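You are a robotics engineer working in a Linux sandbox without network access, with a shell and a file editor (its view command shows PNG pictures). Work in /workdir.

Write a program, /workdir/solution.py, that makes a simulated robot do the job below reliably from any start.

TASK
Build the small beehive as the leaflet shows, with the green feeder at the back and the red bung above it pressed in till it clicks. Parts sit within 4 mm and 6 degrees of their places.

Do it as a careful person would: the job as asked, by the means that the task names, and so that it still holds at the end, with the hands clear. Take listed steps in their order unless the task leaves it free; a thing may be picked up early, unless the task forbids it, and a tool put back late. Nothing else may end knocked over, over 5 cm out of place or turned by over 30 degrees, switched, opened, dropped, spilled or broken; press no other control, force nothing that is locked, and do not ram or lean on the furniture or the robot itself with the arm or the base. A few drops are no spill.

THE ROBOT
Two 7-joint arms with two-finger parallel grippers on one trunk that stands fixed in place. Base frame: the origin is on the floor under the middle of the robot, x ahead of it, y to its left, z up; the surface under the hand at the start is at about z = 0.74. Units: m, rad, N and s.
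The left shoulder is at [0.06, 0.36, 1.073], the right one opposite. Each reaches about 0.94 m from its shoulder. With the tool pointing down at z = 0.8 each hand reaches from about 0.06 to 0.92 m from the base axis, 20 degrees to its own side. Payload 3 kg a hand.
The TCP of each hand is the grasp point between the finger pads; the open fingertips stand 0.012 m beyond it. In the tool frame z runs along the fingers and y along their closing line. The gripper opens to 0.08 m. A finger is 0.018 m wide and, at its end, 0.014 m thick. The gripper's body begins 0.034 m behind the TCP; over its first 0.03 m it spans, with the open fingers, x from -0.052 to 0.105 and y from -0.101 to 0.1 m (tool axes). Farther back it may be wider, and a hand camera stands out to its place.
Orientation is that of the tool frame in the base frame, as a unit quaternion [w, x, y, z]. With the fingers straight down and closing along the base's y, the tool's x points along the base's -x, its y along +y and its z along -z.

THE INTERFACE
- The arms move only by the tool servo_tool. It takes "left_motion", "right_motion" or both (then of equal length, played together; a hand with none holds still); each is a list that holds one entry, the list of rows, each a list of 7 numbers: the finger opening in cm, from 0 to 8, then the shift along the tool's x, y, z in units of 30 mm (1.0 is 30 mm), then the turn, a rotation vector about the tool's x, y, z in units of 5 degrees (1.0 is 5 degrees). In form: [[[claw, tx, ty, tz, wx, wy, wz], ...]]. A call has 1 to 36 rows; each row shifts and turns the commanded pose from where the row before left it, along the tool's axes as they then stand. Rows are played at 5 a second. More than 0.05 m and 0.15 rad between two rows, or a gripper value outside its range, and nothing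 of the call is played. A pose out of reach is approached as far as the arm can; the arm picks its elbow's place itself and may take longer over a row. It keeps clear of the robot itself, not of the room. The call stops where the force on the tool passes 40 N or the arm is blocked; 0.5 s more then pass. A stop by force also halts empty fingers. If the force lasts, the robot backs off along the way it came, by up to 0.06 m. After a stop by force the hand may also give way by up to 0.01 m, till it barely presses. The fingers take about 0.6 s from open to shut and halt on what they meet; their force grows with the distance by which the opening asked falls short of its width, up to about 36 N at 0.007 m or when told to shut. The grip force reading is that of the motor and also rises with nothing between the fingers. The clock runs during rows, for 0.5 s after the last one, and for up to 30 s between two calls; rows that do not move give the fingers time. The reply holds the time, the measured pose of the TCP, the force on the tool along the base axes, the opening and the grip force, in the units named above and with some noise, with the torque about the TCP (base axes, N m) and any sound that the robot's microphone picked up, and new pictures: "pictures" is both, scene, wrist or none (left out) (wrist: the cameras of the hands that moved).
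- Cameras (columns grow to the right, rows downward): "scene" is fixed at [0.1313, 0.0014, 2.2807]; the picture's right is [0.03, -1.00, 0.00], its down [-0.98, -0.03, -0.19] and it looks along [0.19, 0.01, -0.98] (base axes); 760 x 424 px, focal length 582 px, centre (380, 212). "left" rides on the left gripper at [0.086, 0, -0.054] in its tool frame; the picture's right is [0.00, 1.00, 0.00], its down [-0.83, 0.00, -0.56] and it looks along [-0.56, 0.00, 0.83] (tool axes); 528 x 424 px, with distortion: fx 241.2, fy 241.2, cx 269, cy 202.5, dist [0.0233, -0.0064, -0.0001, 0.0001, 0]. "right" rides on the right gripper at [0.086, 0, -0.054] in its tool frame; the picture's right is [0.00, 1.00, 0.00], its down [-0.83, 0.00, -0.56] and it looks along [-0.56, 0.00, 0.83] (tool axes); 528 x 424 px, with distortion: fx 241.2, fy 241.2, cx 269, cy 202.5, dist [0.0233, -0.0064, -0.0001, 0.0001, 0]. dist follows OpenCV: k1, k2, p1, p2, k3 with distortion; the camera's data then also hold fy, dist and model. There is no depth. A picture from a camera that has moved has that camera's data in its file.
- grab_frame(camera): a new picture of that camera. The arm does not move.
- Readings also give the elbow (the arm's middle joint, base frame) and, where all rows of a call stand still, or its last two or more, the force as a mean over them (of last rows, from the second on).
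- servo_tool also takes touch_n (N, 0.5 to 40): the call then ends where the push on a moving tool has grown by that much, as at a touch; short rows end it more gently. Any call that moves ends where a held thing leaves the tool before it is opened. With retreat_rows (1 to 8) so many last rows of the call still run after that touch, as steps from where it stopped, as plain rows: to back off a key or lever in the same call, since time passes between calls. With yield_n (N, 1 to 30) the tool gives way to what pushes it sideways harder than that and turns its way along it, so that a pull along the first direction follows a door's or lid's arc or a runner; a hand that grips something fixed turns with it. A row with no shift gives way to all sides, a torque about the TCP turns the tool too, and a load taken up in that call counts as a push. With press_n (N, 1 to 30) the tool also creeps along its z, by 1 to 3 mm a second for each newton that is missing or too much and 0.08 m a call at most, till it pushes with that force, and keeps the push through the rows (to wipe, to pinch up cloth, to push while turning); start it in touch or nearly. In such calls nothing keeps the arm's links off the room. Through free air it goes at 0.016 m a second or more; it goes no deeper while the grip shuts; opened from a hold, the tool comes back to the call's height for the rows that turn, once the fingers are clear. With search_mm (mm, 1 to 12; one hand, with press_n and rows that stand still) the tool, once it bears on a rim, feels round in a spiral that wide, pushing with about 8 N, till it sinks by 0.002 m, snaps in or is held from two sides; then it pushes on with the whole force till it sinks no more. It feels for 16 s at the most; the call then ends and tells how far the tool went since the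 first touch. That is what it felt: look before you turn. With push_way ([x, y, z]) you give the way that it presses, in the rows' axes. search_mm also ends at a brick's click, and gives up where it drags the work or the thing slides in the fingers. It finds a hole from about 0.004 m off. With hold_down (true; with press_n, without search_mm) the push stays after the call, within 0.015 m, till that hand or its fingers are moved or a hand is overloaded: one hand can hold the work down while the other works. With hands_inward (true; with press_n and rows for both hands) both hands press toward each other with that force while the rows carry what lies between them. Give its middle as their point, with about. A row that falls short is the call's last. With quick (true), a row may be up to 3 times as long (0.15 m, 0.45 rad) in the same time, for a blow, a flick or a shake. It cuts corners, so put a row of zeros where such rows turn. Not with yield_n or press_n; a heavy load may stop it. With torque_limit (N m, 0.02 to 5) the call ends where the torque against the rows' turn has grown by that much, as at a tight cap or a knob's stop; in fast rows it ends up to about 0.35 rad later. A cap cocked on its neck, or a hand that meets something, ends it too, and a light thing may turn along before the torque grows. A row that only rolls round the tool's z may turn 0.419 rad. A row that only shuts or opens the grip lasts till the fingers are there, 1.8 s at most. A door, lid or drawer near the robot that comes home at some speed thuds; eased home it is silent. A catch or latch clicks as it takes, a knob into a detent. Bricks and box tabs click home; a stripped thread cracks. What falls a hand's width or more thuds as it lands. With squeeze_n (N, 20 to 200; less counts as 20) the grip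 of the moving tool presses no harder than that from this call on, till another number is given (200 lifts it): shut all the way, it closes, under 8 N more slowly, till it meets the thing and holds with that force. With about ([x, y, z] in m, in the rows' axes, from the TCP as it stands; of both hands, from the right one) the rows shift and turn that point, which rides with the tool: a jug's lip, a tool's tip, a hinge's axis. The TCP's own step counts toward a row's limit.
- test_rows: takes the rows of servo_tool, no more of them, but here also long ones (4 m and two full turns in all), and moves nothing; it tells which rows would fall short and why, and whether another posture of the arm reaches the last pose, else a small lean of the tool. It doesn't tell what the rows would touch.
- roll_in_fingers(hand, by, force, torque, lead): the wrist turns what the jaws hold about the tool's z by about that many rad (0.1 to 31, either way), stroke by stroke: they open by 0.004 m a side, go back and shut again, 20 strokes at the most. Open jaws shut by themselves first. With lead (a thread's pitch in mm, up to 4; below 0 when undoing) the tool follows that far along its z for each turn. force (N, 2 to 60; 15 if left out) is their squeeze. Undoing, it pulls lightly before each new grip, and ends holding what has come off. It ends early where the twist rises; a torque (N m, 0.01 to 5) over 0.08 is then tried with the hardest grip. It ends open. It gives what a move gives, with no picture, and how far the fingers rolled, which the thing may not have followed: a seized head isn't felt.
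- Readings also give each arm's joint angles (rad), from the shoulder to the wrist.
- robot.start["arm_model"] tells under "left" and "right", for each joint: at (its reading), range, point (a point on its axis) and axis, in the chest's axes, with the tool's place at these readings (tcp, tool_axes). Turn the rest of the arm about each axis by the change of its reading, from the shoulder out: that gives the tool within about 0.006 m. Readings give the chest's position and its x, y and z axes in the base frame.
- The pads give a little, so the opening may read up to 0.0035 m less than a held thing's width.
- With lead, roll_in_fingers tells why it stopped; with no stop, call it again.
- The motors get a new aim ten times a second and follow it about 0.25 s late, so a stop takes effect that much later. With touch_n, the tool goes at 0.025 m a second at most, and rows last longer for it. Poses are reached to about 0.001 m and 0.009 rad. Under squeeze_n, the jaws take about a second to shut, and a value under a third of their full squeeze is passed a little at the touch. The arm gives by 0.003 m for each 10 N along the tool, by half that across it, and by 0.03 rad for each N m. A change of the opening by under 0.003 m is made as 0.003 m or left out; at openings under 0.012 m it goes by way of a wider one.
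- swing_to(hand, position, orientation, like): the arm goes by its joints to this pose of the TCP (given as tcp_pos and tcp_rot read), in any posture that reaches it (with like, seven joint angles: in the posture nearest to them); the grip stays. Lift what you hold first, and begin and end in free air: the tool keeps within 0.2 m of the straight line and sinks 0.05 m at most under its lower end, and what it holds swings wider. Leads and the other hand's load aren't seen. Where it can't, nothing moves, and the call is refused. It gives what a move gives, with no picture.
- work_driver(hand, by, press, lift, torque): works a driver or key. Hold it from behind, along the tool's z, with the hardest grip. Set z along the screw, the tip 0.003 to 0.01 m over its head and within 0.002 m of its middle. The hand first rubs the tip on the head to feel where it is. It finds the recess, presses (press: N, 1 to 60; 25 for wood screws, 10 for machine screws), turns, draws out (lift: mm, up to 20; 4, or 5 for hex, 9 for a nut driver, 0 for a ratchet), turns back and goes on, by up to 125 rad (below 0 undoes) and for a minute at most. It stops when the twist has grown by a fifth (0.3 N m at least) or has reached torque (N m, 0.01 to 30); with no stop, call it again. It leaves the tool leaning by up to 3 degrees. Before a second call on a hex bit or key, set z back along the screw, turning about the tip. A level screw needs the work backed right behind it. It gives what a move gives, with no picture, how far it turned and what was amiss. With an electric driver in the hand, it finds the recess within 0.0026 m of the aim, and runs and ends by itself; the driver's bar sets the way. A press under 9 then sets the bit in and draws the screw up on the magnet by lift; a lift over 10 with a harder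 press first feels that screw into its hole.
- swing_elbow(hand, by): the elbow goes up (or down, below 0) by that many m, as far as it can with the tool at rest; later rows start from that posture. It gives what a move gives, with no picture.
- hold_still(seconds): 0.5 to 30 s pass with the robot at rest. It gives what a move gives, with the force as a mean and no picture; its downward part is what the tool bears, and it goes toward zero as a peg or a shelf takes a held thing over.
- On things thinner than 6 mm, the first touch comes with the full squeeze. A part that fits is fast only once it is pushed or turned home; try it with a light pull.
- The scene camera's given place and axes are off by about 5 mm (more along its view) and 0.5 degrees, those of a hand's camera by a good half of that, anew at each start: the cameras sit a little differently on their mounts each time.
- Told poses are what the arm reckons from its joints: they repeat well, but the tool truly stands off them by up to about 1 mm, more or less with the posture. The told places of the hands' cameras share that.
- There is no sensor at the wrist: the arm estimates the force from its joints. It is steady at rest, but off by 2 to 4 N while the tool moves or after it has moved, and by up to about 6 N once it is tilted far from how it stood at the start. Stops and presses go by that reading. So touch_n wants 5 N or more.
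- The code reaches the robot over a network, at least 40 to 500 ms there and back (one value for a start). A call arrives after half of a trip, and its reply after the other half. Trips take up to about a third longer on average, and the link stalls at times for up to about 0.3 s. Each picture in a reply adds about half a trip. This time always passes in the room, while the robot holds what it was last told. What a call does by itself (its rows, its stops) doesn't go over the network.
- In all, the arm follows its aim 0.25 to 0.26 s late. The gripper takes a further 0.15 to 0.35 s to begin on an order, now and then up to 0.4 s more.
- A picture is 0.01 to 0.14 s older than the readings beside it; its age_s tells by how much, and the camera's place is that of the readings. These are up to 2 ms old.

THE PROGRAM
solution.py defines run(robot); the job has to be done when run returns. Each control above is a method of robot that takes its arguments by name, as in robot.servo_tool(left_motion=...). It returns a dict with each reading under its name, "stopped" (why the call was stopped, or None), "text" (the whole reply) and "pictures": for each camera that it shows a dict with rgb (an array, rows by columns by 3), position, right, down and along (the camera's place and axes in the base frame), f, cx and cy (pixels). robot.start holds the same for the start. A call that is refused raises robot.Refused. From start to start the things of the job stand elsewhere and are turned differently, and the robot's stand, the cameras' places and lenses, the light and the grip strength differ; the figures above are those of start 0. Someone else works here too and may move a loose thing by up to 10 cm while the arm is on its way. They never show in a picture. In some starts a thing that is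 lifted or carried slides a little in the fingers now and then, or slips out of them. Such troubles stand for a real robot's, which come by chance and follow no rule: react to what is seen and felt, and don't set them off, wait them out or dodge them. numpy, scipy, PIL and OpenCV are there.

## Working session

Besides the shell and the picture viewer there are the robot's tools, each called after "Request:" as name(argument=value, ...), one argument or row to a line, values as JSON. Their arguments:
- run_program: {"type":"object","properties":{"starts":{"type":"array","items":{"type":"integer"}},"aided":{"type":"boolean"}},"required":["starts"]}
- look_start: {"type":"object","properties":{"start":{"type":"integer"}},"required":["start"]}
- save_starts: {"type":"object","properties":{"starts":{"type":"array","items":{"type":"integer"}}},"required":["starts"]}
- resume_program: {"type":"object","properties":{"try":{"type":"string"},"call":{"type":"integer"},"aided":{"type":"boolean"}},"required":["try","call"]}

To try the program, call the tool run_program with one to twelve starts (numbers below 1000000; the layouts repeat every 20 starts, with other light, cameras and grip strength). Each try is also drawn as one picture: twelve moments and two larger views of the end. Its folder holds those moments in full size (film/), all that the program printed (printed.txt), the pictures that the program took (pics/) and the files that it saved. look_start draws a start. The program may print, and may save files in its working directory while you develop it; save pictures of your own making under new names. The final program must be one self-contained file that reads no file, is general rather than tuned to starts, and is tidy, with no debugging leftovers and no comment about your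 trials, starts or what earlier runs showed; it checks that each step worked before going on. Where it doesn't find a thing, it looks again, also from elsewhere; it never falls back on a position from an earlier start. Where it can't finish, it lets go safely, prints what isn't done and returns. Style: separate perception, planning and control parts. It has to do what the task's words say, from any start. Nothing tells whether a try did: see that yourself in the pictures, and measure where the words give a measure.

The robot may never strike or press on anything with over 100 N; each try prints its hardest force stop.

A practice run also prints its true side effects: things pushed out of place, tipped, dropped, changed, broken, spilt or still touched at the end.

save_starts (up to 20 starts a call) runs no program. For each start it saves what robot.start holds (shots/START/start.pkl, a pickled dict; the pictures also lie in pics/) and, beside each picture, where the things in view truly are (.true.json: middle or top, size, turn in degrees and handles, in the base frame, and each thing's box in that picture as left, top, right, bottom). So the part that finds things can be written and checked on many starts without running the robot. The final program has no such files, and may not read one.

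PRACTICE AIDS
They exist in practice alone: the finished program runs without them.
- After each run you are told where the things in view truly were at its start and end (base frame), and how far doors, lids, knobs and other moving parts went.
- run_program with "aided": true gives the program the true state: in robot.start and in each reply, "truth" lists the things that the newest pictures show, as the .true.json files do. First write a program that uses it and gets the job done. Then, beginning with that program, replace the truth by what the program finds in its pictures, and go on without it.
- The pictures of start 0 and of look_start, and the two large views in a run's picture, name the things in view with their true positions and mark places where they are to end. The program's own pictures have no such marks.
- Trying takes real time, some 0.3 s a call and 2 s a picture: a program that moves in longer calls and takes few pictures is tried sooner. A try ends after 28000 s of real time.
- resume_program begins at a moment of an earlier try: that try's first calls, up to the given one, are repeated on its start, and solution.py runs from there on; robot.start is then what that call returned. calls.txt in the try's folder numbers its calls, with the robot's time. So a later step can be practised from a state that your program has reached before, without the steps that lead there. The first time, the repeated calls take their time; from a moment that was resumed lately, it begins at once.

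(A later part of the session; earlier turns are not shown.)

```bash
cd /workdir/dev/src; cat d_planning.py
```

```text
# ==========================================================================================
# Planning
# ==========================================================================================

DOWN = turn(y=180)
LEAFLET_HEIGHT = 270.0


def tool_pose(position, heading, pitch=0.0):
    """Fingers down, the camera behind them as seen along the heading; pitch lifts them ahead."""
    return shift(*position) @ turn(z=heading) @ turn(y=-pitch) @ DOWN


def viewpoint(target, distance, heading, pitch):
    """The tool pose at which the hand's camera looks at the target from that far."""
    return tool_pose(target, heading, pitch) @ shift(-86 + 0.56 * distance, 0, 54 - 0.83 * distance)


class Reach:
    """What one arm can reach with its elbow up."""

    def __init__(self, side, start):
        self.sign = 1 if side == "left" else -1
        self.shoulder = 1000 * np.add(start["chest position"], start["arm_model"][side]["point"][0])

    def _split(self, pose):
        """Position, lean from straight down and heading, counted as the last joint gets there."""
        axis = np.cross([0, 0, -1], pose[:3, 2])
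        lean = axis / max(norm(axis), 1e-9) * (180 - slant(pose))
        heading = bearing((turn(*-lean) @ pose)[:3, 1]) - 90
        neutral = self._neutral_heading(pose)
        return np.r_[pose[:3, 3], lean, neutral + wrap(heading - neutral)]

    def _neutral_heading(self, pose):
        return bearing(self._flange(pose) - self.shoulder) - 45 * self.sign

    @staticmethod
    def _flange(pose):
        return pose[:3, 3] - 210 * pose[:3, 2]

    def line(self, start, goal, stride):
        """Poses along the straight way, turning the way round that the last joint allows."""
        first, step = self._split(start), self._split(goal) - self._split(start)
        count = 1 + int(max(norm(step[:3]) / stride, (norm(step[3:6]) + abs(step[6])) / 7.5))
        return [motion(at[:6]) @ turn(z=at[6]) @ DOWN
                for at in first + np.outer(np.arange(1, count + 1) / count, step)]

    def strain(self, pose):
        """0 for a comfortable pose, more near the limits of the elbow or last joint, inf beyond."""
        outward = self._flange(pose) - self.shoulder
        across = outward - pose[:3, 2] * (outward @ pose[:3, 2])
        stretch = norm(outward - 88 * across / norm(across))
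        twist = abs(self._split(pose)[6] - self._neutral_heading(pose))
        return (squeeze(stretch - 228, 30) + squeeze(704 - stretch, 30) + squeeze(150 - twist, 30)
                + twist / 500 + max(0, -self.sign * pose[1, 3]) / 200)

    def column_strain(self, pose, height):
        """The worst strain on the way straight up from the pose."""
        return max(self.strain(raised(pose, rise)) for rise in np.linspace(0, height, 4))


def squeeze(room, comfortable):
    """The cost of having less room than is comfortable."""
    return np.inf if room < 0 else 2 * max(0.0, 1 - room / comfortable)


class Grip:
    """A tool pose in a part's frame, with the fingers' reading on the part and opening round it."""

    def __init__(self, cost, pose, width, opening):
        self.cost, self.pose, self.width, self.opening = cost, pose, width, opening


def top_grips(width, opening, spots, headings, pitches=(0, 12, -12, 24, -24)):
    """Grips from above at spots (x, y, height of the fingertips, cost)."""
    def pose(x, y, tips, heading, pitch):
        angle = np.radians(pitch)
        return tool_pose((x, y, tips + 12 * np.cos(angle) + 9 * abs(np.sin(angle))), heading, pitch)

    return [Grip(cost, pose(x, y, tips, heading, pitch), width, opening)
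            for (x, y, tips, cost), heading, pitch in product(spots, headings, pitches)]


def pinches(width, points, frames):
    """Grips from all round at the points, closing along the y axis of one of the frames."""
    return [Grip(back / 8, shift(*point) @ frame @ turn(y=angle) @ turn(z=flip) @ shift(z=-back),
                 width, width + 14) for point, frame, angle, flip, back
            in product(points, frames, range(0, 360, 15), (0, 180), (0, 4, 6.5, 8.5))]


# How a part is handled: its grips when upright and when it has fallen over, how far above its seat
# it can first touch the hive and where the fit gets snug, how far it may slide home once let go,
# and whether it hides the hive from the hand's camera.
Handling = namedtuple("Handling", "grips pinches entry snug fall hides",
                      defaults=((), 0, 0, 0, False))

ALONG_X, ALONG_Y, ALL_ROUND = (0, 180), (90, -90), range(0, 360, 15)
ACROSS_Y, ACROSS_Z = [np.eye(4)], [turn(x=90)]
ACROSS_ANY = [turn(z=angle) for angle in range(0, 180, 15)]

ENTRANCE = Handling(
    top_grips(13.2, 26, [(x, 0, 2.5, abs(x) / 30) for x in (0, 13, -13, 26, -26, 38, -38, 57, -57)],
              ALONG_X, (0, 12, -12, 24, -24, -36, -45)),
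    pinches(13.2, [(x, 0, 7.7) for x in (30, -30, 52, -52)], ACROSS_Y)
    + pinches(14.6, [(x, 0, 7.7) for x in (30, -30, 52, -52)], ACROSS_Z), entry=27, snug=27)
BODY = Handling(
    top_grips(13.5, 34, [(s * 64.5, 0, z, (z - 83) / 20) for s in SIDES for z in (83, 90)], ALONG_Y)
    + top_grips(13.5, 34, [(0, s * 94, z, (z - 70) / 20) for s in SIDES for z in (83, 90)],
                ALONG_X), entry=11, snug=11, hides=True)
FRAME = Handling(
    top_grips(14, 20, [(x, 0, 73, abs(x) / 30) for x in (0, 25, -25)]
              + [(x, 0, 81, 3) for x in (0, 40, -40)], ALONG_X),
    pinches(9.5, [(s * 63.5, 0, 81) for s in SIDES], ACROSS_Z)
    + pinches(13, [(-46, 0, 40), (46, 0, 40), (-46, 0, 6), (46, 0, 6), (0, 0, 6), (-56, 0, 80),
                   (56, 0, 80)], ACROSS_Y), entry=96, snug=24, fall=20)
BOARD = Handling(top_grips(13.5, 32, [(0, 0, 7.5, 0)], ALONG_Y), entry=8, snug=8, hides=True)
CAGE = Handling(top_grips(22.5, 40, [(0, 0, 43, 0)], ALL_ROUND),
                pinches(12.5, [(0, 0, 22)], ACROSS_ANY), entry=41, snug=41)
BUNG = Handling(top_grips(26.5, 42, [(0, 0, 8.5, 0)], ALL_ROUND),
                pinches(26.5, [(0, 0, 16), (0, 0, 11)], ACROSS_ANY), entry=6, snug=6, fall=3)
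ROOF = Handling(top_grips(15.8, 34, [(0, 0, 69, 0)], ALONG_Y), entry=15, snug=15, hides=True)
STAND = Handling(top_grips(13.5, 32, [(s * 64.5, y, 72, abs(y) / 40)
                                      for s in SIDES for y in (0, 87, -87)], ALONG_Y))


class Part(Thing):
    """A thing that can be handled. If it belongs in the hive, it has a seat in a receiver."""

    def __init__(self, name, shape, pose, handling, receiver=None, seat=None, carrier=None):
        super().__init__(name, shape, pose, carrier)
        self.handling, self.receiver, self.seat = handling, receiver, seat
        self.seated = False
        self.failed_grips, self.drags = [], 0
        self.rests = []

    @property
    def home(self):
        return self.receiver.pose @ self.seat

    def is_over_home(self, aside, proud, tilt=20):
        """Whether it is turned as at home, with top, corners and tilt off by less than that."""
        top = np.r_[self.shape.middle[:2], self.shape.high[2]]
        period = self.shape.period
        twist = wrap(offset(self.home, self.pose)[5] * 360 / period) * period / 360 if period else 0
        return (norm((apply(self.pose, top) - apply(self.home, top))[:2]) < aside
                and np.max(self.heights - apply(self.home, self.shape.corners)[:, 2]) < proud
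                and abs(twist) < 5 and slant(self.pose) < tilt)


def cloud_of(things):
    return np.vstack([apply(thing.pose, thing.shape.cloud) for thing in things])


def fingertip_grips(part):
    """Ways to bear on the part from above with the fingers closed; others after each drag."""
    cloud, middle = cloud_of([part]), part.middle[:2]
    outer = apply(part.pose, np.roll(part.shape.skin[0], 12 * part.drags, axis=0)[:12])[:, :2]
    spots = [(*at, under.max() + 2, norm(at - middle) / 40)
             for at in (middle, *(0.75 * outer + 0.25 * middle))
             if (under := cloud[norm(cloud[:, :2] - at, axis=1) < 17, 2]).size]
    return [Grip(grip.cost, inv(part.pose) @ grip.pose, 0, 0)
            for grip in top_grips(0, 0, spots, ALL_ROUND, (0, 15, -15, 30, -30))]


def clearance(tool, opening, cloud):
    """How far the hand stays from the points; all but the fingers must keep 3 mm more."""
    x0, x1, y0, y1, _, z1 = hand_boxes(opening).T
    x, y, z = (cloud @ tool[:3, :3] - tool[:3, 3] @ tool[:3, :3]).T
    near = (abs(x - 28) < 95) & (abs(y) < 115) & (z < np.where(abs(x) < 20, 23, -20))
    x, y, z = x[near, None], y[near, None], z[near, None]
    gaps = np.maximum(0, [np.maximum(x0 - x, x - x1), np.maximum(y0 - y, y - y1), z - z1])
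    return np.min(norm(gaps, axis=0) - 3 * (z1 < -30), initial=11)


def lowest_point(tool, opening):
    boxes = hand_boxes(opening).reshape(-1, 3, 2)
    return tool[2, 3] + (boxes * tool[2, :3, None]).min(axis=2).sum(axis=1).min()


def lean_cost(tool):
    """The cost of not pointing the fingers straight down."""
    lean = 180 - slant(tool)
    return lean / 40 if lean < 50 else np.inf


Grasp = namedtuple("Grasp", "cost side grip")
# A way to seat a held part: in which of its symmetric poses, and how far short of home to let go.
Placing = namedtuple("Placing", "cost symmetry short")
# Where a held part is offered to the other hand, and how that takes it.
Handover = namedtuple("Handover", "cost pose grasp")
# A move of a part over the table, as a shift and rotation vector in its own axes.
Slide = namedtuple("Slide", "part grasp step")
Option = namedtuple("Option", "cost pose")
by_cost = attrgetter("cost")


def cheapest(options):
    return min((option for option in options if option.cost < np.inf), key=by_cost, default=None)


def stepped(pose, distance, heading):
    """The pose moved that far over the table."""
    return shift(*distance * turn(z=heading)[:2, 0]) @ pose


class Planner:
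    """Chooses arms, grips and ways from what the world model holds."""

    HANDOVERS, HANDOVER_OPENING = 2, 18

    def __init__(self, reaches, world):
        self.reaches, self.world = reaches, world

    def _cloud_near(self, place, without):
        cloud = cloud_of(self.world.all_but(without))
        return cloud[norm(cloud[:, :2] - place[:2], axis=1) < 400]

    def holds(self, part, grips):
        """All ways to take hold of the part where it is by these grips, the easiest first."""
        own, others, found = cloud_of([part]), self._cloud_near(part.middle, [part]), []
        for grip in grips:
            tool = part.pose @ grip.pose
            cost = grip.cost + lean_cost(tool)
            if (cost == np.inf or lowest_point(tool, grip.opening) < self.world.table + 1
                    or clearance(tool, grip.opening, own) < 0.5):
                continue
            cost += squeeze(clearance(tool, grip.opening, others) - 1, 9)
            for side, reach in self.reaches.items():
                total = (cost + reach.column_strain(tool, 130)
                         + 2 * part.failed_grips.count((side, grip)))
                if total < np.inf:
                    found.append(Grasp(total, side, grip))
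        return sorted(found, key=by_cost)

    def placing(self, side, part, grip, slack=0):
        """The best way to seat the part, held by that grip; None if there is none.

        If the fingers need it, the part may be let go higher than it should by the slack.
        """
        handling, found = part.handling, []
        if lean_cost(part.home @ grip.pose) == np.inf:
            return None
        cloud = self._cloud_near(part.home[:3, 3], [part])
        for symmetry in part.shape.symmetries():
            tool = part.home @ symmetry @ grip.pose
            cost = lean_cost(tool) + self.reaches[side].column_strain(tool, handling.entry + 40)
            for short in range(handling.fall + slack + 1 if cost < np.inf else 0):
                room = clearance(raised(tool, short), grip.opening, cloud) - 1
                if room >= 0:
                    found.append(Placing(cost + squeeze(room, 9), symmetry, short))
                    break
        return cheapest(found)

    def grasp(self, part):
        """The best arm and grip for both taking the part and seating it; None if there is none."""
        def best_of(grips, count):
            return cheapest(islice((
                grasp._replace(cost=grasp.cost + then.cost) for grasp in self.holds(part, grips)
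                if (then := self._onward(grasp.side, part, grasp.grip, handovers))), count))

        handovers = self.HANDOVERS if slant(part.pose) > 20 else 0
        upright = best_of(part.handling.grips, 10)
        return upright if upright or not handovers else best_of(part.handling.pinches, 6)

    def _onward(self, side, part, grip, handovers):
        """How to seat a held part, or else to pass it on, at most that often; None if no way."""
        placing = self.placing(side, part, grip)
        return placing if placing or not handovers else self.handover(side, part, grip, handovers)

    def handover(self, side, part, grip, handovers):
        """How the other hand can take over the part, upright, from that grip; None if it can't."""
        def hand(held):
            return apply(held.pose, hand_shape(round(held.width + self.HANDOVER_OPENING)).cloud)

        def awkwardness(taking):
            """The hands must neither point the same way nor straight at each other."""
            alike = grip.pose[:3, 2] @ taking.pose[:3, 2]
            return (taking.cost + lean_cost(taking.pose) + 4 * max(0.0, -0.3 - alike)
                    if -0.93 < alike < 0.8 else np.inf)

        def options():
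            for taking in sorted(part.handling.grips, key=awkwardness):
                if awkwardness(taking) == np.inf:
                    break
                room = min(clearance(taking.pose, taking.width + self.HANDOVER_OPENING, giver),
                           clearance(grip.pose, grip.opening, hand(taking))) - 2
                if room >= 0 and (then := self._onward(other, part, taking, handovers - 1)):
                    cost, pose = self._meeting({side: grip, other: taking})
                    yield Handover(2 + cost + awkwardness(taking) + then.cost + squeeze(room, 6),
                                   pose, Grasp(0, other, taking))

        giver, other = hand(grip), "left" if side == "right" else "right"
        return cheapest(islice(options(), 8))

    def _meeting(self, grips):
        """The easiest pose of a part at which two hands, holding it so, point down and inward."""
        left, right = (grips[side].pose[:3] for side in ("left", "right"))
        leftward, up = right[:, 2] - left[:, 2], -right[:, 2] - left[:, 2]
        axes = np.array([np.cross(leftward, up), leftward, up])
        level = np.eye(4)
        level[:3, :3] = axes / norm(axes, axis=1, keepdims=True)
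        centred = level @ shift(*-(left[:, 3] + right[:, 3]) / 2)
        options = []
        for x, heading in product((480, 420, 540), (0, 20, -20, 40, -40)):
            pose = shift(x, 0, self.world.table + 320) @ turn(z=heading) @ centred
            strain = sum(self.reaches[side].strain(pose @ grip.pose @ shift(z=-back)) / 2
                         for side, grip in grips.items() for back in (0, 110))
            options.append(Option(strain + abs(heading) / 60, pose))
        return min(options, key=by_cost)

    def pressing(self, part):
        """The arm and tool pose that lay the closed fingertips on the part's top, at home.

        A leaning tool tilts the part, so it leans only as much as the arm's reach demands.
        """
        def cost(choice):
            side, tool = choice
            return 180 - slant(tool) + self.reaches[side].column_strain(tool, 45)

        top = apply(part.home, np.array([0, 0, part.shape.high[2]]))
        tools = [tool_pose(top, heading, pitch) @ shift(-pitch / 3, 0, -12)
                 for heading, pitch in product(ALL_ROUND, range(-12, 13, 3))]
        return min(product(self.reaches, tools), key=cost)

    def slides(self, part, grips, goals, leaving=()):
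        """For those goals that allow it, a way to slide the part there by one of the grips.

        On its way it may touch the things that it is leaving.
        """
        def fits(pose):
            points = apply(pose, part.shape.cloud[::3])
            return (self.world.on_table(points).mean() > 0.9
                    and obstacles.query(points, distance_upper_bound=5)[0].min() == np.inf)

        holds, group = self.holds(part, grips), self.world.group(part)
        cloud = self._cloud_near(part.middle, group)
        obstacles = KDTree(self._cloud_near(part.middle, [*group, *leaving]))
        for goal in goals if holds else ():
            step = offset(part.pose, goal)
            way = [part.pose @ motion(step * share) for share in np.linspace(1, 0.125, 8)]
            if not all(map(fits, way)):
                continue
            for grasp in holds[:30]:
                if all(clearance(tool, grasp.grip.opening, cloud) >= 1
                       and self.reaches[grasp.side].column_strain(tool, 130) < np.inf
                       for tool in way @ grasp.grip.pose):
                    yield Slide(part, grasp, step)
                    break

    def _movable_near(self, part):
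        """The loose parts round the part, from itself outward."""
        return sorted((thing for thing in self.world.things if isinstance(thing, Part)
                       and not thing.carrier and norm(thing.middle - part.middle) < 250),
                      key=lambda thing: norm(thing.middle - part.middle))

    def room_for(self, part):
        """A slide of the part, or else of a neighbour, after which it can be taken; or None."""
        for thing in self._movable_near(part) if slant(part.pose) < 20 else ():
            turns = (0, 30, -30, 60, -60) if thing is part else (0,)
            goals = [stepped(thing.pose, distance, way) @ turn(z=by)
                     for distance, by, way in product((40, 65, 90, 120), turns, range(0, 360, 30))]
            for slide in self.slides(thing, thing.handling.grips, goals):
                with self.world.supposing(thing, thing.pose @ motion(slide.step)):
                    if any(self.placing(grasp.side, part, grasp.grip)
                           for grasp in self.holds(part, part.handling.grips)[:4]
                           if slant(grasp.grip.pose) > 160 and grasp.cost < 2.5):
                        return slide
        return None

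    def way_out(self, part):
        """A drag of the part, or else a slide of a neighbour, that leaves it in more open table."""
        def crowding(thing, goal):
            with self.world.supposing(thing, goal):
                others = cloud_of(self.world.all_but([part]) if thing is part else [thing])
                return np.sum(np.exp(-(norm((others - part.middle)[:, :2], axis=1) / 90) ** 2)) + 20

        for thing in self._movable_near(part):
            now = crowding(thing, thing.pose)
            goals = [Option(crowding(thing, goal) / now + distance / 600, goal)
                     for distance, way in product((50, 80, 110, 150), ALL_ROUND)
                     for goal in [stepped(thing.pose, distance, way)]]
            goals = [goal.pose for goal in sorted(goals, key=by_cost) if goal.cost < 0.9]
            grips = fingertip_grips(part) if thing is part else thing.handling.grips
            if slide := next(self.slides(thing, grips, goals, leaving=[part]), None):
                return slide
        return None

    def viewpoint(self, side, target, distance, pitch, heading, other_arm):
        """A comfortable pose for looking at the target, as near to that heading as may be.

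        It keeps above the leaflet, and half the distance from the other arm (shoulder, hand).
        """
        def option(by, far, lean):
            pose = viewpoint(target, far * distance, heading + by, pitch + lean)
            too_low = self.world.table + LEAFLET_HEIGHT - lowest_point(pose, 80)
            too_near = distance / 2 - distance_to_segment((pose @ shift(z=-140))[:3, 3], *other_arm)
            return Option(abs(by) / 40 + abs(far - 1) * 10 + abs(lean) / 15
                          + self.reaches[side].strain(pose)
                          + max(0, too_low) / 10 + max(0, too_near) / 10, pose)

        choices = product(range(-180, 180, 15), (1, 0.85), (0, -15, 15))
        return min((option(*choice) for choice in choices), key=by_cost).pose


def kit(table):
    """The loose things in groups, not yet in their places, and the parts in the leaflet's order."""
    rest = shift(z=table)
    floor = Thing("floor", floor_shape(), rest)
    stand = Part("frame stand", stand_shape(), rest, STAND)
    entrance = Part("entrance block", entrance_shape(), rest, ENTRANCE, floor, shift(0, -94, 28))
    body = Part("body", body_shape(), rest, BODY, floor, shift(z=44))
    frames = [Part("comb frame" if source else "feeder", comb_shape() if source else feeder_shape(),
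                   rest @ shift(0, source * SLOT_PITCH, 10.2), FRAME, body,
                   shift(0, slot * SLOT_PITCH, 17.3), carrier=stand)
              for source, slot in ((0, 2), (2, 1), (1, 0), (-1, -1), (-2, -2))]
    board = Part("crown board", board_shape(), rest, BOARD, body, shift(z=105.3))
    bung = Part("bung", bung_shape(), rest, BUNG, board, shift(*FEED_HOLE, -0.4))
    cage = Part("queen cage", cage_shape(), rest, CAGE, board, shift(*CAGE_HOLE, -34.9))
    roof = Part("roof", roof_shape(), rest, ROOF, body, shift(z=99))
    groups = [[floor], [body], [stand, *frames], [roof], [board], [entrance], [cage], [bung],
              [Thing("cage block", block_shape(), rest)]]
    return groups, [entrance, body, *frames, board, bung, cage, roof]
```

```bash
cd /workdir/dev/src; cat e_control.py
```

```text
# ==========================================================================================
# Control
# ==========================================================================================

class Trouble(Exception):
    """A step did not work; the message says what was seen or felt."""


class OutOfReach(Trouble):
    """An arm stopped short of its goal without touching anything."""


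class Arm:
    """One arm. It keeps track of the pose it was last told, since rows start from there."""

    ROWS_PER_CALL = 36
    BEDDING, HARDEST = 25, 36  # Pressing forces in N, after a click and before one.

    def __init__(self, robot, side):
        self.robot, self.side = robot, side
        self.reading = robot.start
        self.reach = Reach(side, robot.start)
        self.camera = Camera()
        self.aim, self.opening = self.pose, 80.0
        self.clicked = False
        self.held, self.grip = None, None

    @property
    def pose(self):
        w, x, y, z = self.reading[self.side + "_tcp_rot"]
        pose = shift(*1000 * np.array(self.reading[self.side + "_tcp_pos"]))
        pose[:3, :3] = Rotation.from_quat([x, y, z, w]).as_matrix()
        return pose

    @property
    def width(self):
        return 1000 * self.reading[self.side + "_gripper_width"]

    @property
    def force_down(self):
        return self.reading[self.side + "_contact_force"][2]

    @property
    def joints(self):
        return self.reading[self.side + "_joint angles"]

    @property
    def wound_up(self):
        """Whether the shoulder's two turning joints have drifted toward their limits."""
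        return max(abs(self.joints[0]), abs(self.joints[2])) > 1.7

    @property
    def hand(self):
        return Thing("hand", hand_shape(round(self.width)), self.pose)

    @property
    def middle(self):
        """The middle of the hand's casing."""
        return apply(self.pose, np.array([0, 0, -70]))

    def hold(self, part, grip):
        """Notes that the hand holds the part, as it is now believed to lie, by such a grip."""
        self.held = part
        self.grip = Grip(grip.cost, inv(part.pose) @ self.pose, grip.width, grip.opening)

    def move(self, goal, stride=40.0, **options):
        """Goes to the goal in a straight line; returns why it was stopped, or None."""
        poses = [self.aim, *self.reach.line(self.aim, goal, stride)]
        stop = self._play(poses + [poses[-1]], **options)
        drift = offset(self.aim, self.pose)
        self.aim = self.aim @ motion(drift * (1.0 if norm(drift[:3]) > 1.8 else 0.4))
        return stop

    def feel(self, goal, force=9):
        """Goes slowly toward the goal; returns True if it touched something on the way."""
        return bool(self.move(goal, stride=5, touch_n=force))

    def press_home(self):
        """Presses down in small steps past a click, till the part is bedded; True if it clicked."""
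        self.clicked, rest = False, self.force_down
        for _ in range(22):
            stop = self._play([self.aim, *[raised(self.aim, -2.0)] * 3])
            if stop or self.force_down - rest > (self.BEDDING if self.clicked else self.HARDEST):
                break
        return self.clicked

    def set_fingers(self, opening):
        """Opens or closes the fingers and waits till they are at rest."""
        self.opening = opening
        self._play([self.aim] * 2)
        for _ in range(3):
            width = self.width
            self._play([self.aim] * 2)
            if abs(self.width - width) < 1:
                break

    def raise_elbow(self):
        """Brings the elbow back up; left to itself, it drifts aside and winds the shoulder up."""
        for _ in range(2):
            if abs(self.joints[2]) > 0.45:
                with suppress(self.robot.Refused):
                    self.reading = self.robot.swing_elbow(hand=self.side, by=0.3)
                self._follow_held()

    def unwind(self):
        """Swings to the same pose with the elbow up; this needs free air all round."""
        swing = np.radians(bearing(self.pose[:3, 3] - self.reach.shoulder))
        with suppress(self.robot.Refused):
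            self.reading = self.robot.swing_to(
                hand=self.side, position=self.reading[self.side + "_tcp_pos"],
                orientation=self.reading[self.side + "_tcp_rot"],
                like=[swing, -0.4, 0, 2.5, 0, 1, swing])
            self.aim = self.pose

    def _play(self, poses, **options):
        units = np.repeat([30.0, 5.0], 3)
        for first in range(0, len(poses) - 1, self.ROWS_PER_CALL):
            batch = poses[first:first + self.ROWS_PER_CALL + 1]
            rows = [[self.opening / 10, *(offset(a, b) / units).tolist()]
                    for a, b in zip(batch, batch[1:])]
            try:
                self.reading = self.robot.servo_tool(
                    **{self.side + "_motion": [rows]}, pictures="none", **options)
            except self.robot.Refused as refusal:
                raise Trouble(f"a move of the {self.side} arm was refused ({refusal})") from None
            self.clicked |= bool(re.search("heard: .*(snap|click)", self.reading["text"]))
            fell_short = "out of reach" in self.reading["text"]
            self.aim = self.pose if self.reading["stopped"] or fell_short else batch[-1]
            self._follow_held()
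            if fell_short:
                raise OutOfReach(f"the {self.side} arm could not reach its goal")
            if self.reading["stopped"]:
                return self.reading["stopped"]
        return None

    def _follow_held(self):
        if part := self.held:
            part.pose = self.pose @ inv(self.grip.pose)
            if self.width < self.grip.width - 5:
                self.held = None
                raise Trouble(f"the {part.name} slipped out of the fingers")
```

```bash
cd /workdir/dev/src; cat f_job.py
```

```text
# ==========================================================================================
# The job
# ==========================================================================================

class Builder:
    """Looks the table over and builds the hive, checking each part before the next."""

    # Targets (x, y toward the arm's own side), distance, heading and pitch of the first looks.
    SURVEY = (((480, 450), 400, 0, -25), ((560, 380), 400, 70, -25), ((780, 280), 420, 0, -5),
              ((500, 200), 380, -90, -15), ((560, 30), 380, -140, -15), ((420, 150), 340, -45, -30))
    # Turn and pitch of the views round a place, for a first look and for two further ones.
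    ROUNDS = ((0, -5), (50, -22), (-50, -12))
    ATTEMPTS = 10

    def __init__(self, robot):
        self.robot, self.world = robot, World()
        self.arms = {side: Arm(robot, side) for side in ("left", "right")}
        self.planner = Planner({side: arm.reach for side, arm in self.arms.items()}, self.world)
        self.groups, self.parts = kit(self.world.table)
        self.floor, self.stand = self.groups[0][0], self.groups[2][0]
        self.stand_shift = np.zeros(3)

    def build(self):
        self.survey()
        if apply(inv(self.stand.pose), self.floor.middle)[1] > 0:
            # The stand is the same either way round; the comb nearest the hive is to go last.
            self.world.shove(self.stand, self.stand.pose @ turn(z=180))
        for part in self.parts:
            self.persist(part, self.install)
        self.persist(self.stand, self.put_back)

    def persist(self, part, step):
        """Tries the step till it works; after any trouble, frees the hands and looks afresh."""
        for attempt in range(self.ATTEMPTS):
            try:
                if attempt:
                    self.free_hands()
                    self.find(part, variant=(attempt - 1) % len(self.ROUNDS))
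                return step(part)
            except Trouble as trouble:
                print(f"Trouble: {trouble}.")
        raise Trouble(f"gave up on the {part.name}")

    # ---- Getting about ----

    def other(self, arm):
        return next(other for other in self.arms.values() if other is not arm)

    def go(self, arm, goal):
        """Takes the hand to the goal, once the other arm is out of its way."""
        other = self.other(arm)
        if arm.wound_up and not arm.held:
            self.park(arm)
        if min(distance_to_segment(other.middle, arm.middle, goal[:3, 3]),
               distance_to_segment(goal[:3, 3], other.reach.shoulder, other.middle)) < 195:
            if not other.held:
                self.park(other)
        self.travel(arm, goal)

    def travel(self, arm, goal):
        """Takes the hand up, across above everything, and down to the goal."""
        carried = [each.held for each in self.arms.values()]
        tops = [thing.heights.max() for thing in self.world.all_but(carried)]
        safe = max(tops, default=self.world.table + LEAFLET_HEIGHT) + 20

        def above(pose):
            lowest = lowest_point(pose, arm.opening) - 10
            if arm.held:
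                corners = apply(pose @ inv(arm.grip.pose), arm.held.shape.corners)
                lowest = min(lowest, corners[:, 2].min())
            return raised(pose, max(0.0, safe - lowest))

        stop = (above(arm.aim)[2, 3] > arm.aim[2, 3] + 5 and arm.move(above(arm.aim), stride=10)
                or arm.move(above(goal)))
        if not stop:
            arm.raise_elbow()
        if stop or above(goal)[2, 3] > goal[2, 3] and arm.feel(goal):
            raise Trouble(f"the {arm.side} hand met something on its way")

    def park(self, arm):
        parking = tool_pose((350, 580 * arm.reach.sign, self.world.table + 340), 0)
        if norm(arm.pose[:3, 3] - parking[:3, 3]) > 20:
            self.travel(arm, parking)
        if arm.wound_up and not arm.held:
            arm.unwind()

    # ---- Looking ----

    def snap(self, arm):
        picture = self.robot.grab_frame(camera=arm.side)["pictures"][arm.side]
        return View(picture, arm.camera, [arm.hand, self.other(arm).hand])

    def view_from(self, arm, pose):
        """A picture from that pose, or from as near to it as the arm gets."""
        if norm(offset(arm.pose, pose)) > 25:
            with suppress(OutOfReach):
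                self.travel(arm, pose)
        return self.snap(arm)

    def view_of(self, arm, target, distance, pitch, heading):
        """A picture of the target from a comfortable pose."""
        other = self.other(arm)
        return self.view_from(arm, self.planner.viewpoint(
            arm.side, target, distance, pitch, heading, (other.reach.shoulder, other.middle)))

    def side_view(self, arm, thing, distance=400):
        """A picture of the thing, and what stands on it, from that arm's side."""
        target = np.r_[thing.middle[:2], self.world.table + 120]
        return self.view_of(arm, target, distance, 12, -70 * arm.reach.sign)

    def grip_views(self, arm, part):
        """Pictures of a gripped part; the ends of a large one are seen only by the other hand."""
        views = [self.snap(arm)]
        if part.handling.hides:
            views.append(self.side_view(self.other(arm), part, distance=500))
            self.park(self.other(arm))
        return views

    def look_over_table(self, arm, variant):
        """Pictures of the arm's half of the table; each variant takes them from other places."""
        sign, views = arm.reach.sign, []
        for each in (self.other(arm), arm):
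            self.park(each)
        for (x, y), distance, heading, pitch in self.SURVEY:
            views.append(self.view_from(arm, viewpoint(
                (x, sign * y, self.world.table + 30), distance + 20 * variant,
                sign * (heading - 25 * variant), pitch)))
        self.park(arm)
        return views

    def look_round(self, arm, place, variant):
        """Pictures of a place from three sides; each variant takes them from other places."""
        target = np.r_[place[:2], self.world.table + 50]
        self.park(self.other(arm))
        arm.opening = 80
        if arm.wound_up:
            self.park(arm)
        turned, pitch = self.ROUNDS[variant]
        outward = bearing(target - arm.reach.shoulder) - 45 * arm.reach.sign + turned
        return [self.view_of(arm, target, 360, pitch, outward + by) for by in (-110, 0, 110)]

    def survey(self):
        """Finds all things on the table, looking again from elsewhere if some are missing."""
        for variant in range(3):
            views = []
            for arm in self.arms.values():
                own = self.look_over_table(arm, variant)
                arm.camera.balance(own)
                views += own
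            unseen = self.world.discover(self.groups, views)
            needed = [t.name for t in unseen if isinstance(t, Part) or t is self.floor]
            if not needed:
                self.world.things = self.world.all_but(unseen)
                return
        raise Trouble("could not find: " + ", ".join(needed))

    def find(self, thing, variant=0):
        """Looks afresh for a thing and its neighbours: where it was last, then everywhere."""
        free = [arm for arm in self.arms.values() if not arm.held]
        nearest = min(free, key=lambda arm: norm(arm.reach.shoulder - thing.middle))
        views = self.look_round(nearest, thing.middle, variant)
        if not self.recognise(thing, views, 230):
            views += [view for arm in free for view in self.look_over_table(arm, variant)]
            if not self.recognise(thing, views, 2000):
                raise Trouble(f"the {thing.name} is nowhere to be seen")

    def recognise(self, thing, views, radius):
        """Corrects the places of the thing and of its neighbours; True if it is seen."""
        world = self.world
        carried = [arm.held for arm in self.arms.values()]
        for root in world.things:
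            if (not root.carrier and root is not thing and root not in carried
                    and norm(root.middle - thing.middle) < 250):
                world.locate(root, views, None) or world.locate(root, views, 130)
        if thing is self.floor or thing is self.stand:
            return world.locate(thing, views, radius)
        seats = [thing.pose, thing.home, *(pose for pose, _ in thing.rests)]
        seats = [seat for seat in seats if norm((seat - thing.pose)[:2, 3]) < 100]
        if not world.locate_fallen(thing, views, radius, seats):
            return False
        thing.carrier = next((carrier for pose, carrier in [(thing.home, self.floor), *thing.rests]
                              if norm((pose - thing.pose)[:3, 3]) < 30), None)
        return True

    def gauge_hive(self, arm, tool):
        """Measures the hive with the empty hand, from above that pose of the tool."""
        arm.opening = 80
        for variant in range(3):
            before = self.floor.pose
            self.go(arm, raised(tool, 90))
            if self.world.measure_hive(self.floor, [self.snap(arm)]) >= World.FOUND:
                return
            self.find(self.floor, variant)
            tool = self.floor.pose @ inv(before) @ tool
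        raise Trouble("the hive could not be measured")

    # ---- Taking and leaving a part ----

    def hover(self, part, grasp):
        """Takes a close look from above the grasp; True if the part lies as that was planned."""
        arm, planned = self.arms[grasp.side], part.pose
        arm.opening = 80
        self.go(arm, raised(part.pose @ grasp.grip.pose, 125))
        if not self.world.locate(part, [self.snap(arm)], 130):
            part.failed_grips.append((arm.side, grasp.grip))
            raise Trouble(f"the {part.name} is not where it was")
        return norm(offset(planned, part.pose)) < 5

    def approach(self, part):
        """Brings a hand over the part; returns its arm and the grip to take."""
        for _ in range(5):
            grasp = self.choose_grasp(part)
            if self.hover(part, grasp):
                return self.arms[grasp.side], grasp.grip
        raise Trouble(f"the {part.name} was never twice in the same place")

    def seize(self, arm, part, grip, opening):
        """Closes the hovering hand on the part, and checks the grip by feel and by sight."""
        tool = part.pose @ grip.pose
        part.failed_grips.append((arm.side, grip))
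        arm.set_fingers(opening)
        if arm.feel(tool @ shift(z=-22)) or arm.feel(tool):
            problem = "the hand met something on its way"
        else:
            arm.set_fingers(0)
            centred = inv(grip.pose)
            centred[[0, 2], 3] = (inv(arm.pose) @ part.pose)[[0, 2], 3]
            part.pose = arm.pose @ centred
            if abs(arm.width - grip.width) > 2.5:
                problem = f"the fingers closed to {arm.width:.0f} mm"
            elif (not self.other(arm).held
                  and self.world.belies_grip(part, arm.pose, self.grip_views(arm, part))):
                problem = "it is not seen in the fingers as it should be"
            else:
                part.failed_grips.pop()
                return arm.hold(part, grip)
        part.pose = tool @ inv(grip.pose)
        arm.set_fingers(opening)
        arm.move(arm.aim @ shift(z=-40), stride=8)
        raise Trouble(f"could not take the {part.name}: {problem}")

    def let_go(self, arm):
        """Opens the hand and draws it back along the fingers."""
        arm.held = None
        arm.set_fingers(arm.grip.opening)
        arm.move(arm.aim @ shift(z=-40), stride=8)

    def choose_grasp(self, part):
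        """Plans how to take the part, first moving things apart if there is no room."""
        for _ in range(5):
            if grasp := self.planner.grasp(part):
                return grasp
            slide = self.planner.room_for(part) or self.planner.way_out(part)
            if not slide:
                break
            if slide.grasp.grip.width:
                self.slide(*slide)
            else:
                self.drag(*slide)
        raise Trouble(f"there is no room to take the {part.name}")

    def take(self, part):
        """Lifts the part; returns the arm that holds it by a grip fit for seating it."""
        if part.handling.hides:
            grasp = self.choose_grasp(part)
            placing = self.planner.placing(grasp.side, part, grasp.grip)
            self.gauge_hive(self.arms[grasp.side], part.home @ placing.symmetry @ grasp.grip.pose)
        arm, grip = self.approach(part)
        rest = part.pose, part.carrier
        self.seize(arm, part, grip, grip.opening)
        if part.carrier is not self.floor:
            part.rests.append(rest)
        part.carrier = None
        if arm.feel(raised(arm.aim, 25), force=20):
            raise Trouble(f"the {part.name} caught on something")
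        for handovers in range(Planner.HANDOVERS, 0, -1):
            if not self.planner.placing(arm.side, part, grip):
                arm, grip = self.hand_over(arm, part, grip, handovers)
        return arm

    def hand_over(self, giver, part, grip, handovers):
        """Passes a part that had fallen over to the other hand; returns that and its grip."""
        taker, plan = self.other(giver), self.planner.handover(giver.side, part, grip, handovers)
        if not plan:
            raise Trouble(f"the {part.name} cannot be passed from hand to hand")
        self.park(taker)
        self.travel(giver, plan.pose @ giver.grip.pose)
        taker.opening = 80
        taker.move(part.pose @ plan.grasp.grip.pose @ shift(z=-110))
        views = [self.snap(giver), self.snap(taker)]
        if self.world.measure_grip(part, giver.pose, views, turns=range(-30, 31, 3)) < 0.4:
            raise Trouble(f"the {part.name} is not seen in the fingers")
        giver.hold(part, giver.grip)
        self.seize(taker, part, plan.grasp.grip, plan.grasp.grip.width + Planner.HANDOVER_OPENING)
        self.let_go(giver)
        giver.move(giver.aim @ shift(z=-70))
        self.park(giver)
        return taker, plan.grasp.grip

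    def free_hands(self):
        """Sets a held part down where it has lain before, or else straight down."""
        for arm in self.arms.values():
            if part := arm.held:
                goal = raised(arm.aim, self.world.table - part.heights.min())
                for tool in (pose @ arm.grip.pose for pose, _ in part.rests):
                    if lean_cost(tool) + arm.reach.column_strain(tool, 130) < np.inf:
                        goal = tool
                        self.go(arm, raised(goal, part.handling.entry + 16))
                        break
                arm.feel(raised(goal, -1), force=7)
                self.let_go(arm)

    # ---- Making room ----

    def slide(self, part, grasp, step):
        """Grips the part and slides it over the table, unless it lies otherwise than planned."""
        if not self.hover(part, grasp):
            return
        arm, start = self.arms[grasp.side], part.pose
        self.seize(arm, part, grasp.grip, grasp.grip.opening)
        arm.held = None
        try:
            arm.feel(start @ motion(step) @ arm.grip.pose, force=20)
        finally:
            self.world.shove(part, arm.pose @ inv(arm.grip.pose))
            if part is self.stand:
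                self.stand_shift += part.pose[:3, 3] - start[:3, 3]
            self.let_go(arm)

    def drag(self, part, grasp, step):
        """Draws the part along under the closed fingertips, and looks how far it followed."""
        arm, tool = self.arms[grasp.side], part.pose @ grasp.grip.pose
        part.drags += 1
        arm.opening = 0
        self.go(arm, raised(tool, 20))
        if arm.feel(raised(tool, -10), force=6) and arm.pose[2, 3] < tool[2, 3] + 4:
            arm.move(raised(arm.aim, -3))
            arm.feel(about(part.pose, motion(step)) @ arm.aim, force=20)
        arm.move(raised(arm.aim, 40), stride=8)
        self.find(part)

    def put_back(self, stand):
        """Undoes the slides of the frame stand, as far as there is room."""
        for _ in range(3):
            goals = [shift(*-share * self.stand_shift) @ stand.pose
                     for share in (1, 0.85, 0.7, 0.5)]
            slide = next(self.planner.slides(stand, stand.handling.grips, goals), None)
            if norm(self.stand_shift) > 15 and slide:
                self.slide(*slide)
        if norm(self.stand_shift) > 40:
            raise Trouble("the frame stand is not back in its place")

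    # ---- Seating a part ----

    def check_hive(self, arm, part, view):
        """Corrects the hive's place while the arm holds the part over it; False if it had moved."""
        if part.handling.hides:
            if not self.world.has_moved(self.floor, self.side_view(self.other(arm), self.floor)):
                return True
        elif self.world.measure_hive(self.floor, [view]) >= World.FOUND:
            return True
        self.find(self.floor)
        return False

    def line_up(self, arm, part, height, slips, turns):
        """Holds the part that far above its seat and measures both; returns how to seat it."""
        for _ in range(5):
            placing = self.planner.placing(arm.side, part, arm.grip, slack=4)
            if not placing:
                raise Trouble(f"the {part.name} cannot be seated as it is held")
            goal = raised(part.home @ placing.symmetry, height)
            if norm(goal[:2, 3] - part.pose[:2, 3]) > 15:
                self.go(arm, goal @ arm.grip.pose)
            else:
                arm.feel(goal @ arm.grip.pose)
            view = self.snap(arm)
            if self.world.measure_grip(part, arm.pose, [view], slips, turns) < 0.4:
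                raise Trouble(f"the {part.name} is not seen in the fingers")
            arm.hold(part, arm.grip)
            if not self.check_hive(arm, part, view):
                height = part.handling.entry + 16
            elif norm(offset(raised(part.home @ placing.symmetry, height), part.pose)) < 10:
                return self.planner.placing(arm.side, part, arm.grip, slack=4) or placing
        raise Trouble(f"the {part.name} could not be lined up with its seat")

    def seat(self, arm, part):
        """Lowers the held part into its seat, again and a little aside if it hangs up.

        One that keeps hanging up close above its seat is left there for the chamfers to guide.
        """
        handling, height, slips, turns = part.handling, part.handling.entry + 16, (), ()
        for aside in ((0, 0), (0, 0), (1, 0), (-1, 0), (0, 1), (0, -1), None):
            placing = self.line_up(arm, part, height, slips, turns)
            tool = part.home @ shift(*aside or ()) @ placing.symmetry @ arm.grip.pose
            if not arm.feel(raised(tool, handling.snug + 4), force=7):
                arm.feel(raised(tool, placing.short or -1.0), force=7)
            allowed = placing.short + (9 if handling is BUNG else 4.5) if aside else 21
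            height = arm.pose[2, 3] - tool[2, 3]
            NOTE("  lowered", part.name, offset(tool, arm.pose), placing.short)
            if part.shape.period:  # The touch may have moved it in the fingers.
                slips, turns = (4, -4), (4, -4, 8, -8)
            if height < allowed:
                self.world.measure_grip(part, arm.pose, [self.snap(arm)], turns=turns)
                if part.is_over_home(4, allowed + 1):
                    return
                arm.hold(part, arm.grip)
            height = max(height, handling.snug) + 14
            arm.feel(raised(arm.aim, height - arm.pose[2, 3] + tool[2, 3]), force=20)
        raise Trouble(f"the {part.name} would not go into its seat")

    def inspect(self, arm, part, pose):
        """Looks from above and from the side how a part lies that should be at this pose."""
        arm.opening = 80
        views = [self.view_from(arm, raised(arm.aim, 80)),
                 self.side_view(self.other(arm), self.floor)]
        part.pose, part.carrier = pose, self.floor
        self.world.measure_hive(self.floor, views)
        if self.world.measure_landed(part, views, [part.pose]) < 0.4:
            raise Trouble(f"the {part.name} is not seen in its place")

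    def press(self, part):
        """Presses the part with the closed fingertips; it must click, unless it was home before."""
        side, tool = self.planner.pressing(part)
        arm = self.arms[side]
        arm.opening = 0
        self.go(arm, raised(tool, 25))
        touched = arm.feel(raised(tool, -3), force=6)
        was_home = arm.pose[2, 3] < tool[2, 3] + 2.5
        clicked = touched and arm.press_home()
        arm.move(raised(tool, 40), stride=5)
        self.inspect(arm, part, part.home)
        if not (clicked or was_home and part.is_over_home(2, 2)):
            raise Trouble(f"the {part.name} did not click")

    def install(self, part):
        """Brings the part from wherever it is into its place."""
        pressed = part.handling is BUNG
        leeway = (5, 11, 6) if pressed else (3, 4)
        if not part.is_over_home(*leeway):
            arm = self.take(part)
            self.seat(arm, part)
            self.let_go(arm)
            self.inspect(arm, part, raised(part.home, 5 if pressed else 0))
        if pressed and part.is_over_home(*leeway):
            self.press(part)
        if not part.is_over_home(3, 4):
            raise Trouble(f"the {part.name} does not sit in its place")
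        part.seated, part.carrier = True, self.floor

    def withdraw(self):
        """Lets go of anything still held and takes both hands clear."""
        for _ in range(3):
            with suppress(Trouble):
                self.free_hands()
                for arm in self.arms.values():
                    self.park(arm)
                return


def run(robot):
    builder = Builder(robot)
    try:
        builder.build()
        print("The hive is built.")
    except Trouble as trouble:
        left = [part.name for part in builder.parts if not part.seated]
        print(f"Stopped: {trouble}. Not done: {', '.join(left) or 'putting the frame stand back'}.")
    finally:
        builder.withdraw()
```

```bash
cd /workdir/runs; cat ../dev/harness.py; for s in 520 523; do echo == $s; grep -n -E "Trouble|INJECT|FAULTS|Stopped|built" 048_start$s/log.txt | cut -c1-220; done
```

```text
"""dev wrapper: logs calls, truth and perception results to log.txt; pickles perception inputs"""
import sys,pickle,glob,time,copy,traceback,os
for _f in sorted(glob.glob('/workdir/dev/src/*.py')): exec(compile(open(_f).read(),_f,'exec'))
np.set_printoptions(precision=1,suppress=True,linewidth=200)
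LOG=None; N=[0,0.0]; TR={}; B=[None]
def NOTE(*a): print('%3d %4.0f'%tuple(N),*[round(x,2) if isinstance(x,float) else x for x in a],file=LOG,flush=True)
_print=print
def print(*a,**k):
    _print(*a,**k)
    if 'file' not in k: NOTE('PRINT',*a)
FAULT={}
exec(open('/workdir/dev/faults.py').read())
class Proxy:
    def __init__(s,r): s.r=r; s.start=r.start; s.Refused=r.Refused; s.hist=[]
    def __getattr__(s,n):
        def f(**k):
            r=(n=='servo_tool' and fault(s,k)) or getattr(s.r,n)(**k); N[0]+=1; N[1]=r.get('time',N[1])
            if n=='servo_tool' and (r['stopped'] and 'as much as was asked' not in r['stopped'] or 'heard' in r['text']):
                h='left' if 'left_motion' in k else 'right'
                NOTE('  stop',h,str(r['stopped']).split(';')[0][:150].replace('the force on the tool changed by as much as was asked','TOUCH'),r[h+'_tcp_pos'],r[h+'_contact_force'],re.findall('heard: .*',r['text']))
            if 'out of reach' in r.get('text',''): NOTE('  short',re.findall('.*out of reach.*',r['text']))
            if n=='swing_to': NOTE('  swing',r[k['hand']+'_joint angles'],r['stopped'])
            s.hist.append((N[0],n,{a:b for a,b in r.items() if a not in('pictures','text')},[(a.side,a.held.name) for a in B[0].arms.values() if a.held] if B[0] else []))
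            return r
        return f
def wrapm(cls,name,after):
    f=getattr(cls,name)
    def g(self,*a,**k):
        t=time.process_time(); r=f(self,*a,**k); after(self,r,time.process_time()-t,*a,**k); return r
    setattr(cls,name,g)
def dump(tag,w,views,**k):
    V=[dict(raw=np.clip(v.raw,0,255).round().astype(np.uint8),pose=v.pose,told=v.told,lens=v.lens,white=v.camera.white,hands=[(h.shape.solids[-1].corners[:,1].min()*2+5,h.pose) for h in v.hands]) for v in views]
    os.makedirs('d',exist_ok=True)
    pickle.dump(dict(views=V,things=[(t.name,t.pose,t.carrier and t.carrier.name) for t in w.things],**k),open('d/%03d_%s.pkl'%(N[0],tag),'wb'))
def a_loc(w,r,t,thing,views,radius,**k):
    if len(views)>6: return
    NOTE('locate',thing.name,r,w.support(w.group(thing),views),thing.middle,round(bearing(thing.pose[:2,0]),1),'%.1fs'%t); dump('loc',w,views,i=w.things.index(thing))
wrapm(World,'locate',a_loc)
def wrapd(cls,name,tag,what):
    f=getattr(cls,name)
    def g(w,part,*a,**k):
        t=time.process_time(); before=[x.pose for x in w.things]; p0=part.pose; views=a[1] if tag=='held' else a[0]; r=f(w,part,*a,**k)
        NOTE(tag,part.name,r,*what(w,part,p0,*a),'%.1fs'%(time.process_time()-t)); dump(tag,w,views,i=w.things.index(part),before=before,tool=a[0] if tag=='held' else None,args=a[1:] if tag=='fallen' else None); return r
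    setattr(cls,name,g)
wrapd(World,'measure_grip','held',lambda w,p,p0,tool,v,*a:[offset(np.eye(4),inv(tool)@p.pose@inv(p0)@tool)])
wrapd(World,'measure_hive','hive',lambda w,p,p0,v:[offset(p0,p.pose),w.group(p)[-1].name,w.group(p)[-1].middle])
def _miss(p):
    return min((offset(p.home@s,p.pose) for s in p.shape.symmetries()),key=lambda o:abs(o[5]))
wrapd(World,'measure_landed','landed',lambda w,p,p0,*a:[_miss(p)])
wrapd(World,'locate_fallen','fallen',lambda w,p,p0,*a:[p.middle,round(slant(p.pose))])
wrapm(World,'discover',lambda w,r,t,g,v:NOTE('discover',[x.name for x in r],w.table,[offset(np.eye(4),a.camera.mount) for a in B[0].arms.values()],'%.0fs'%t,'usable',int(w.usable.sum())))
wrapm(Planner,'grasp',lambda p,r,t,part:NOTE('plan',part.name,r and (r.side,round(float(r.cost),1),r.grip.pose[:3,3],round(180-slant(r.grip.pose))),'%.1fs'%t))
for _n in ('room_for','way_out'): wrapm(Planner,_n,lambda p,r,t,part,n=_n:NOTE(n,part.name,r and (r.part.name,r.grasp.side,r.grasp.grip.width,r.grasp.grip.pose[:3,3],round(180-slant(r.part.pose@r.grasp.grip.pose)),r.part.pose[:3,:3]@r.step[:3],r.step[3:]),'%.1fs'%t))
_init=Builder.__init__
def init(s,r): _init(s,r); B[0]=s
Builder.__init__=init
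_run=run
def run(robot):
    global LOG
    LOG=open('log.txt','w'); p=Proxy(robot); t=time.time()
    try: _run(p)
    except BaseException: NOTE(traceback.format_exc()); raise
    finally: NOTE('END real %.0f'%(time.time()-t)); pickle.dump(p.hist,open('hist.pkl','wb'))
# ---- state snapshots and resuming from them
def snapshot(b,tag,part):
    w=b.world; os.makedirs('d',exist_ok=True); allt=[t for g in b.groups for t in g]; ix=lambda t:None if t is None else allt.index(t)
    pickle.dump(dict(part=ix(part),present=[ix(t) for t in w.things],table=w.table,outline=w.usable,shift=b.stand_shift,model=b.robot.start['arm_model'],
      things=[(t.pose,ix(t.carrier),getattr(t,'seated',0),[(p,ix(c)) for p,c in getattr(t,'rests',[])]) for t in allt],
      arms={s:(a.camera.mount,a.camera.white,a.aim,a.opening,a.reading) for s,a in b.arms.items()}),open('d/%03d_state_%s.pkl'%(N[0],tag),'wb'))
def restore(b,path):
    d=pickle.load(open(path,'rb')); w=b.world; allt=[t for g in b.groups for t in g]; at=lambda i:None if i is None else allt[i]
    for t,(p,c,s,r) in zip(allt,d['things']): t.pose,t.carrier,t.seated,t.rests=p,at(c),s,[(p,at(c)) for p,c in r]
    w.things=[allt[i] for i in d['present']]; w.table,w.usable,b.stand_shift=d['table'],d['outline'],d['shift']
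    for s,a in b.arms.items(): a.camera.mount,a.camera.white,a.aim,a.opening,a.reading=d['arms'][s]
    return at(d['part'])
def _snapwrap(name):
    f=getattr(Builder,name)
    def g(b,part,*a,**k):
        if not any(x.held for x in b.arms.values()): snapshot(b,name,part)
        return f(b,part,*a,**k)
    setattr(Builder,name,g)
for _n in ('install','find','press'): _snapwrap(_n)
if os.path.exists('/workdir/dev/resume.py'): exec(compile(open('/workdir/dev/resume.py').read(),'resume.py','exec'))
== 520
1:  0    0 FAULTS [('entrance block', 62), ('comb frame', 98), ('bung', 56), ('roof', 59)]
9: 48  123   stop left INJECTED drop at row 2 of 13 [0.4807, 0.5177, 0.8176] [-2.3, 0.4, -3.0] []
10: 48  123 PRINT Trouble: the entrance block slipped out of the fingers.
38:116  265 PRINT Trouble: the body is not seen in its place.
54:147  400 PRINT Trouble: the hive could not be measured.
67:173  506 PRINT Trouble: the body slipped out of the fingers.
95:246  691   stop left INJECTED drop at row 6 of 16 [0.4047, 0.3386, 0.9371] [-0.2, -0.2, -1.6] ['heard: thud']
96:246  691 PRINT Trouble: the comb frame slipped out of the fingers.
125:315  851 PRINT Trouble: the comb frame slipped out of the fingers.
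136:334  909 PRINT Trouble: the comb frame slipped out of the fingers.
155:376 1018 PRINT Trouble: the comb frame slipped out of the fingers.
187:459 1208   stop left INJECTED drop at row 2 of 18 [0.3332, -0.3205, 0.8249] [-1.9, -0.3, -2.6] []
188:459 1208 PRINT Trouble: the bung slipped out of the fingers.
221:555 1424   stop left INJECTED drop at row 2 of 18 [0.5525, -0.0907, 0.8863] [-1.7, 0.6, -2.8] []
222:555 1424 PRINT Trouble: the roof slipped out of the fingers.
246:603 1543 PRINT The hive is built.
== 523
1:  0    0 FAULTS [('entrance block', 244), ('comb frame', 154), ('bung', 250), ('roof', 133)]
16: 70  164 PRINT Trouble: could not take the entrance block: the fingers closed to 0 mm.
31:109  260   stop left INJECTED drop at row 2 of 14 [0.5346, 0.2851, 0.8966] [0.0, -0.7, 0.7] []
32:109  260 PRINT Trouble: the entrance block slipped out of the fingers.
107:270  609   stop left INJECTED drop at row 12 of 16 [0.4136, 0.3542, 0.9927] [-0.2, -2.4, -2.9] ['heard: thud']
108:270  609 PRINT Trouble: the comb frame slipped out of the fingers.
167:429  947   stop right INJECTED drop at row 2 of 32 [0.3444, -0.3498, 0.9569] [0.1, -2.0, 1.1] ['heard: thud, thud']
168:429  947 PRINT Trouble: the bung slipped out of the fingers.
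189:482 1096 PRINT Trouble: could not take the bung: the hand met something on its way.
208:537 1217 PRINT Trouble: the queen cage is not where it was.
219:562 1287 PRINT Trouble: could not take the queen cage: it is not seen in the fingers as it should be.
226:572 1329 PRINT Trouble: the left arm could not reach its goal.
236:584 1381 PRINT Trouble: the left arm could not reach its goal.
244:594 1422 PRINT Trouble: the left arm could not reach its goal.
265:660 1583   stop right INJECTED drop at row 9 of 18 [0.5988, -0.1904, 0.9536] [0.7, -2.3, 0.1] ['heard: thud']
266:660 1583 PRINT Trouble: the roof slipped out of the fingers.
280:698 1680 PRINT The hive is built.
```

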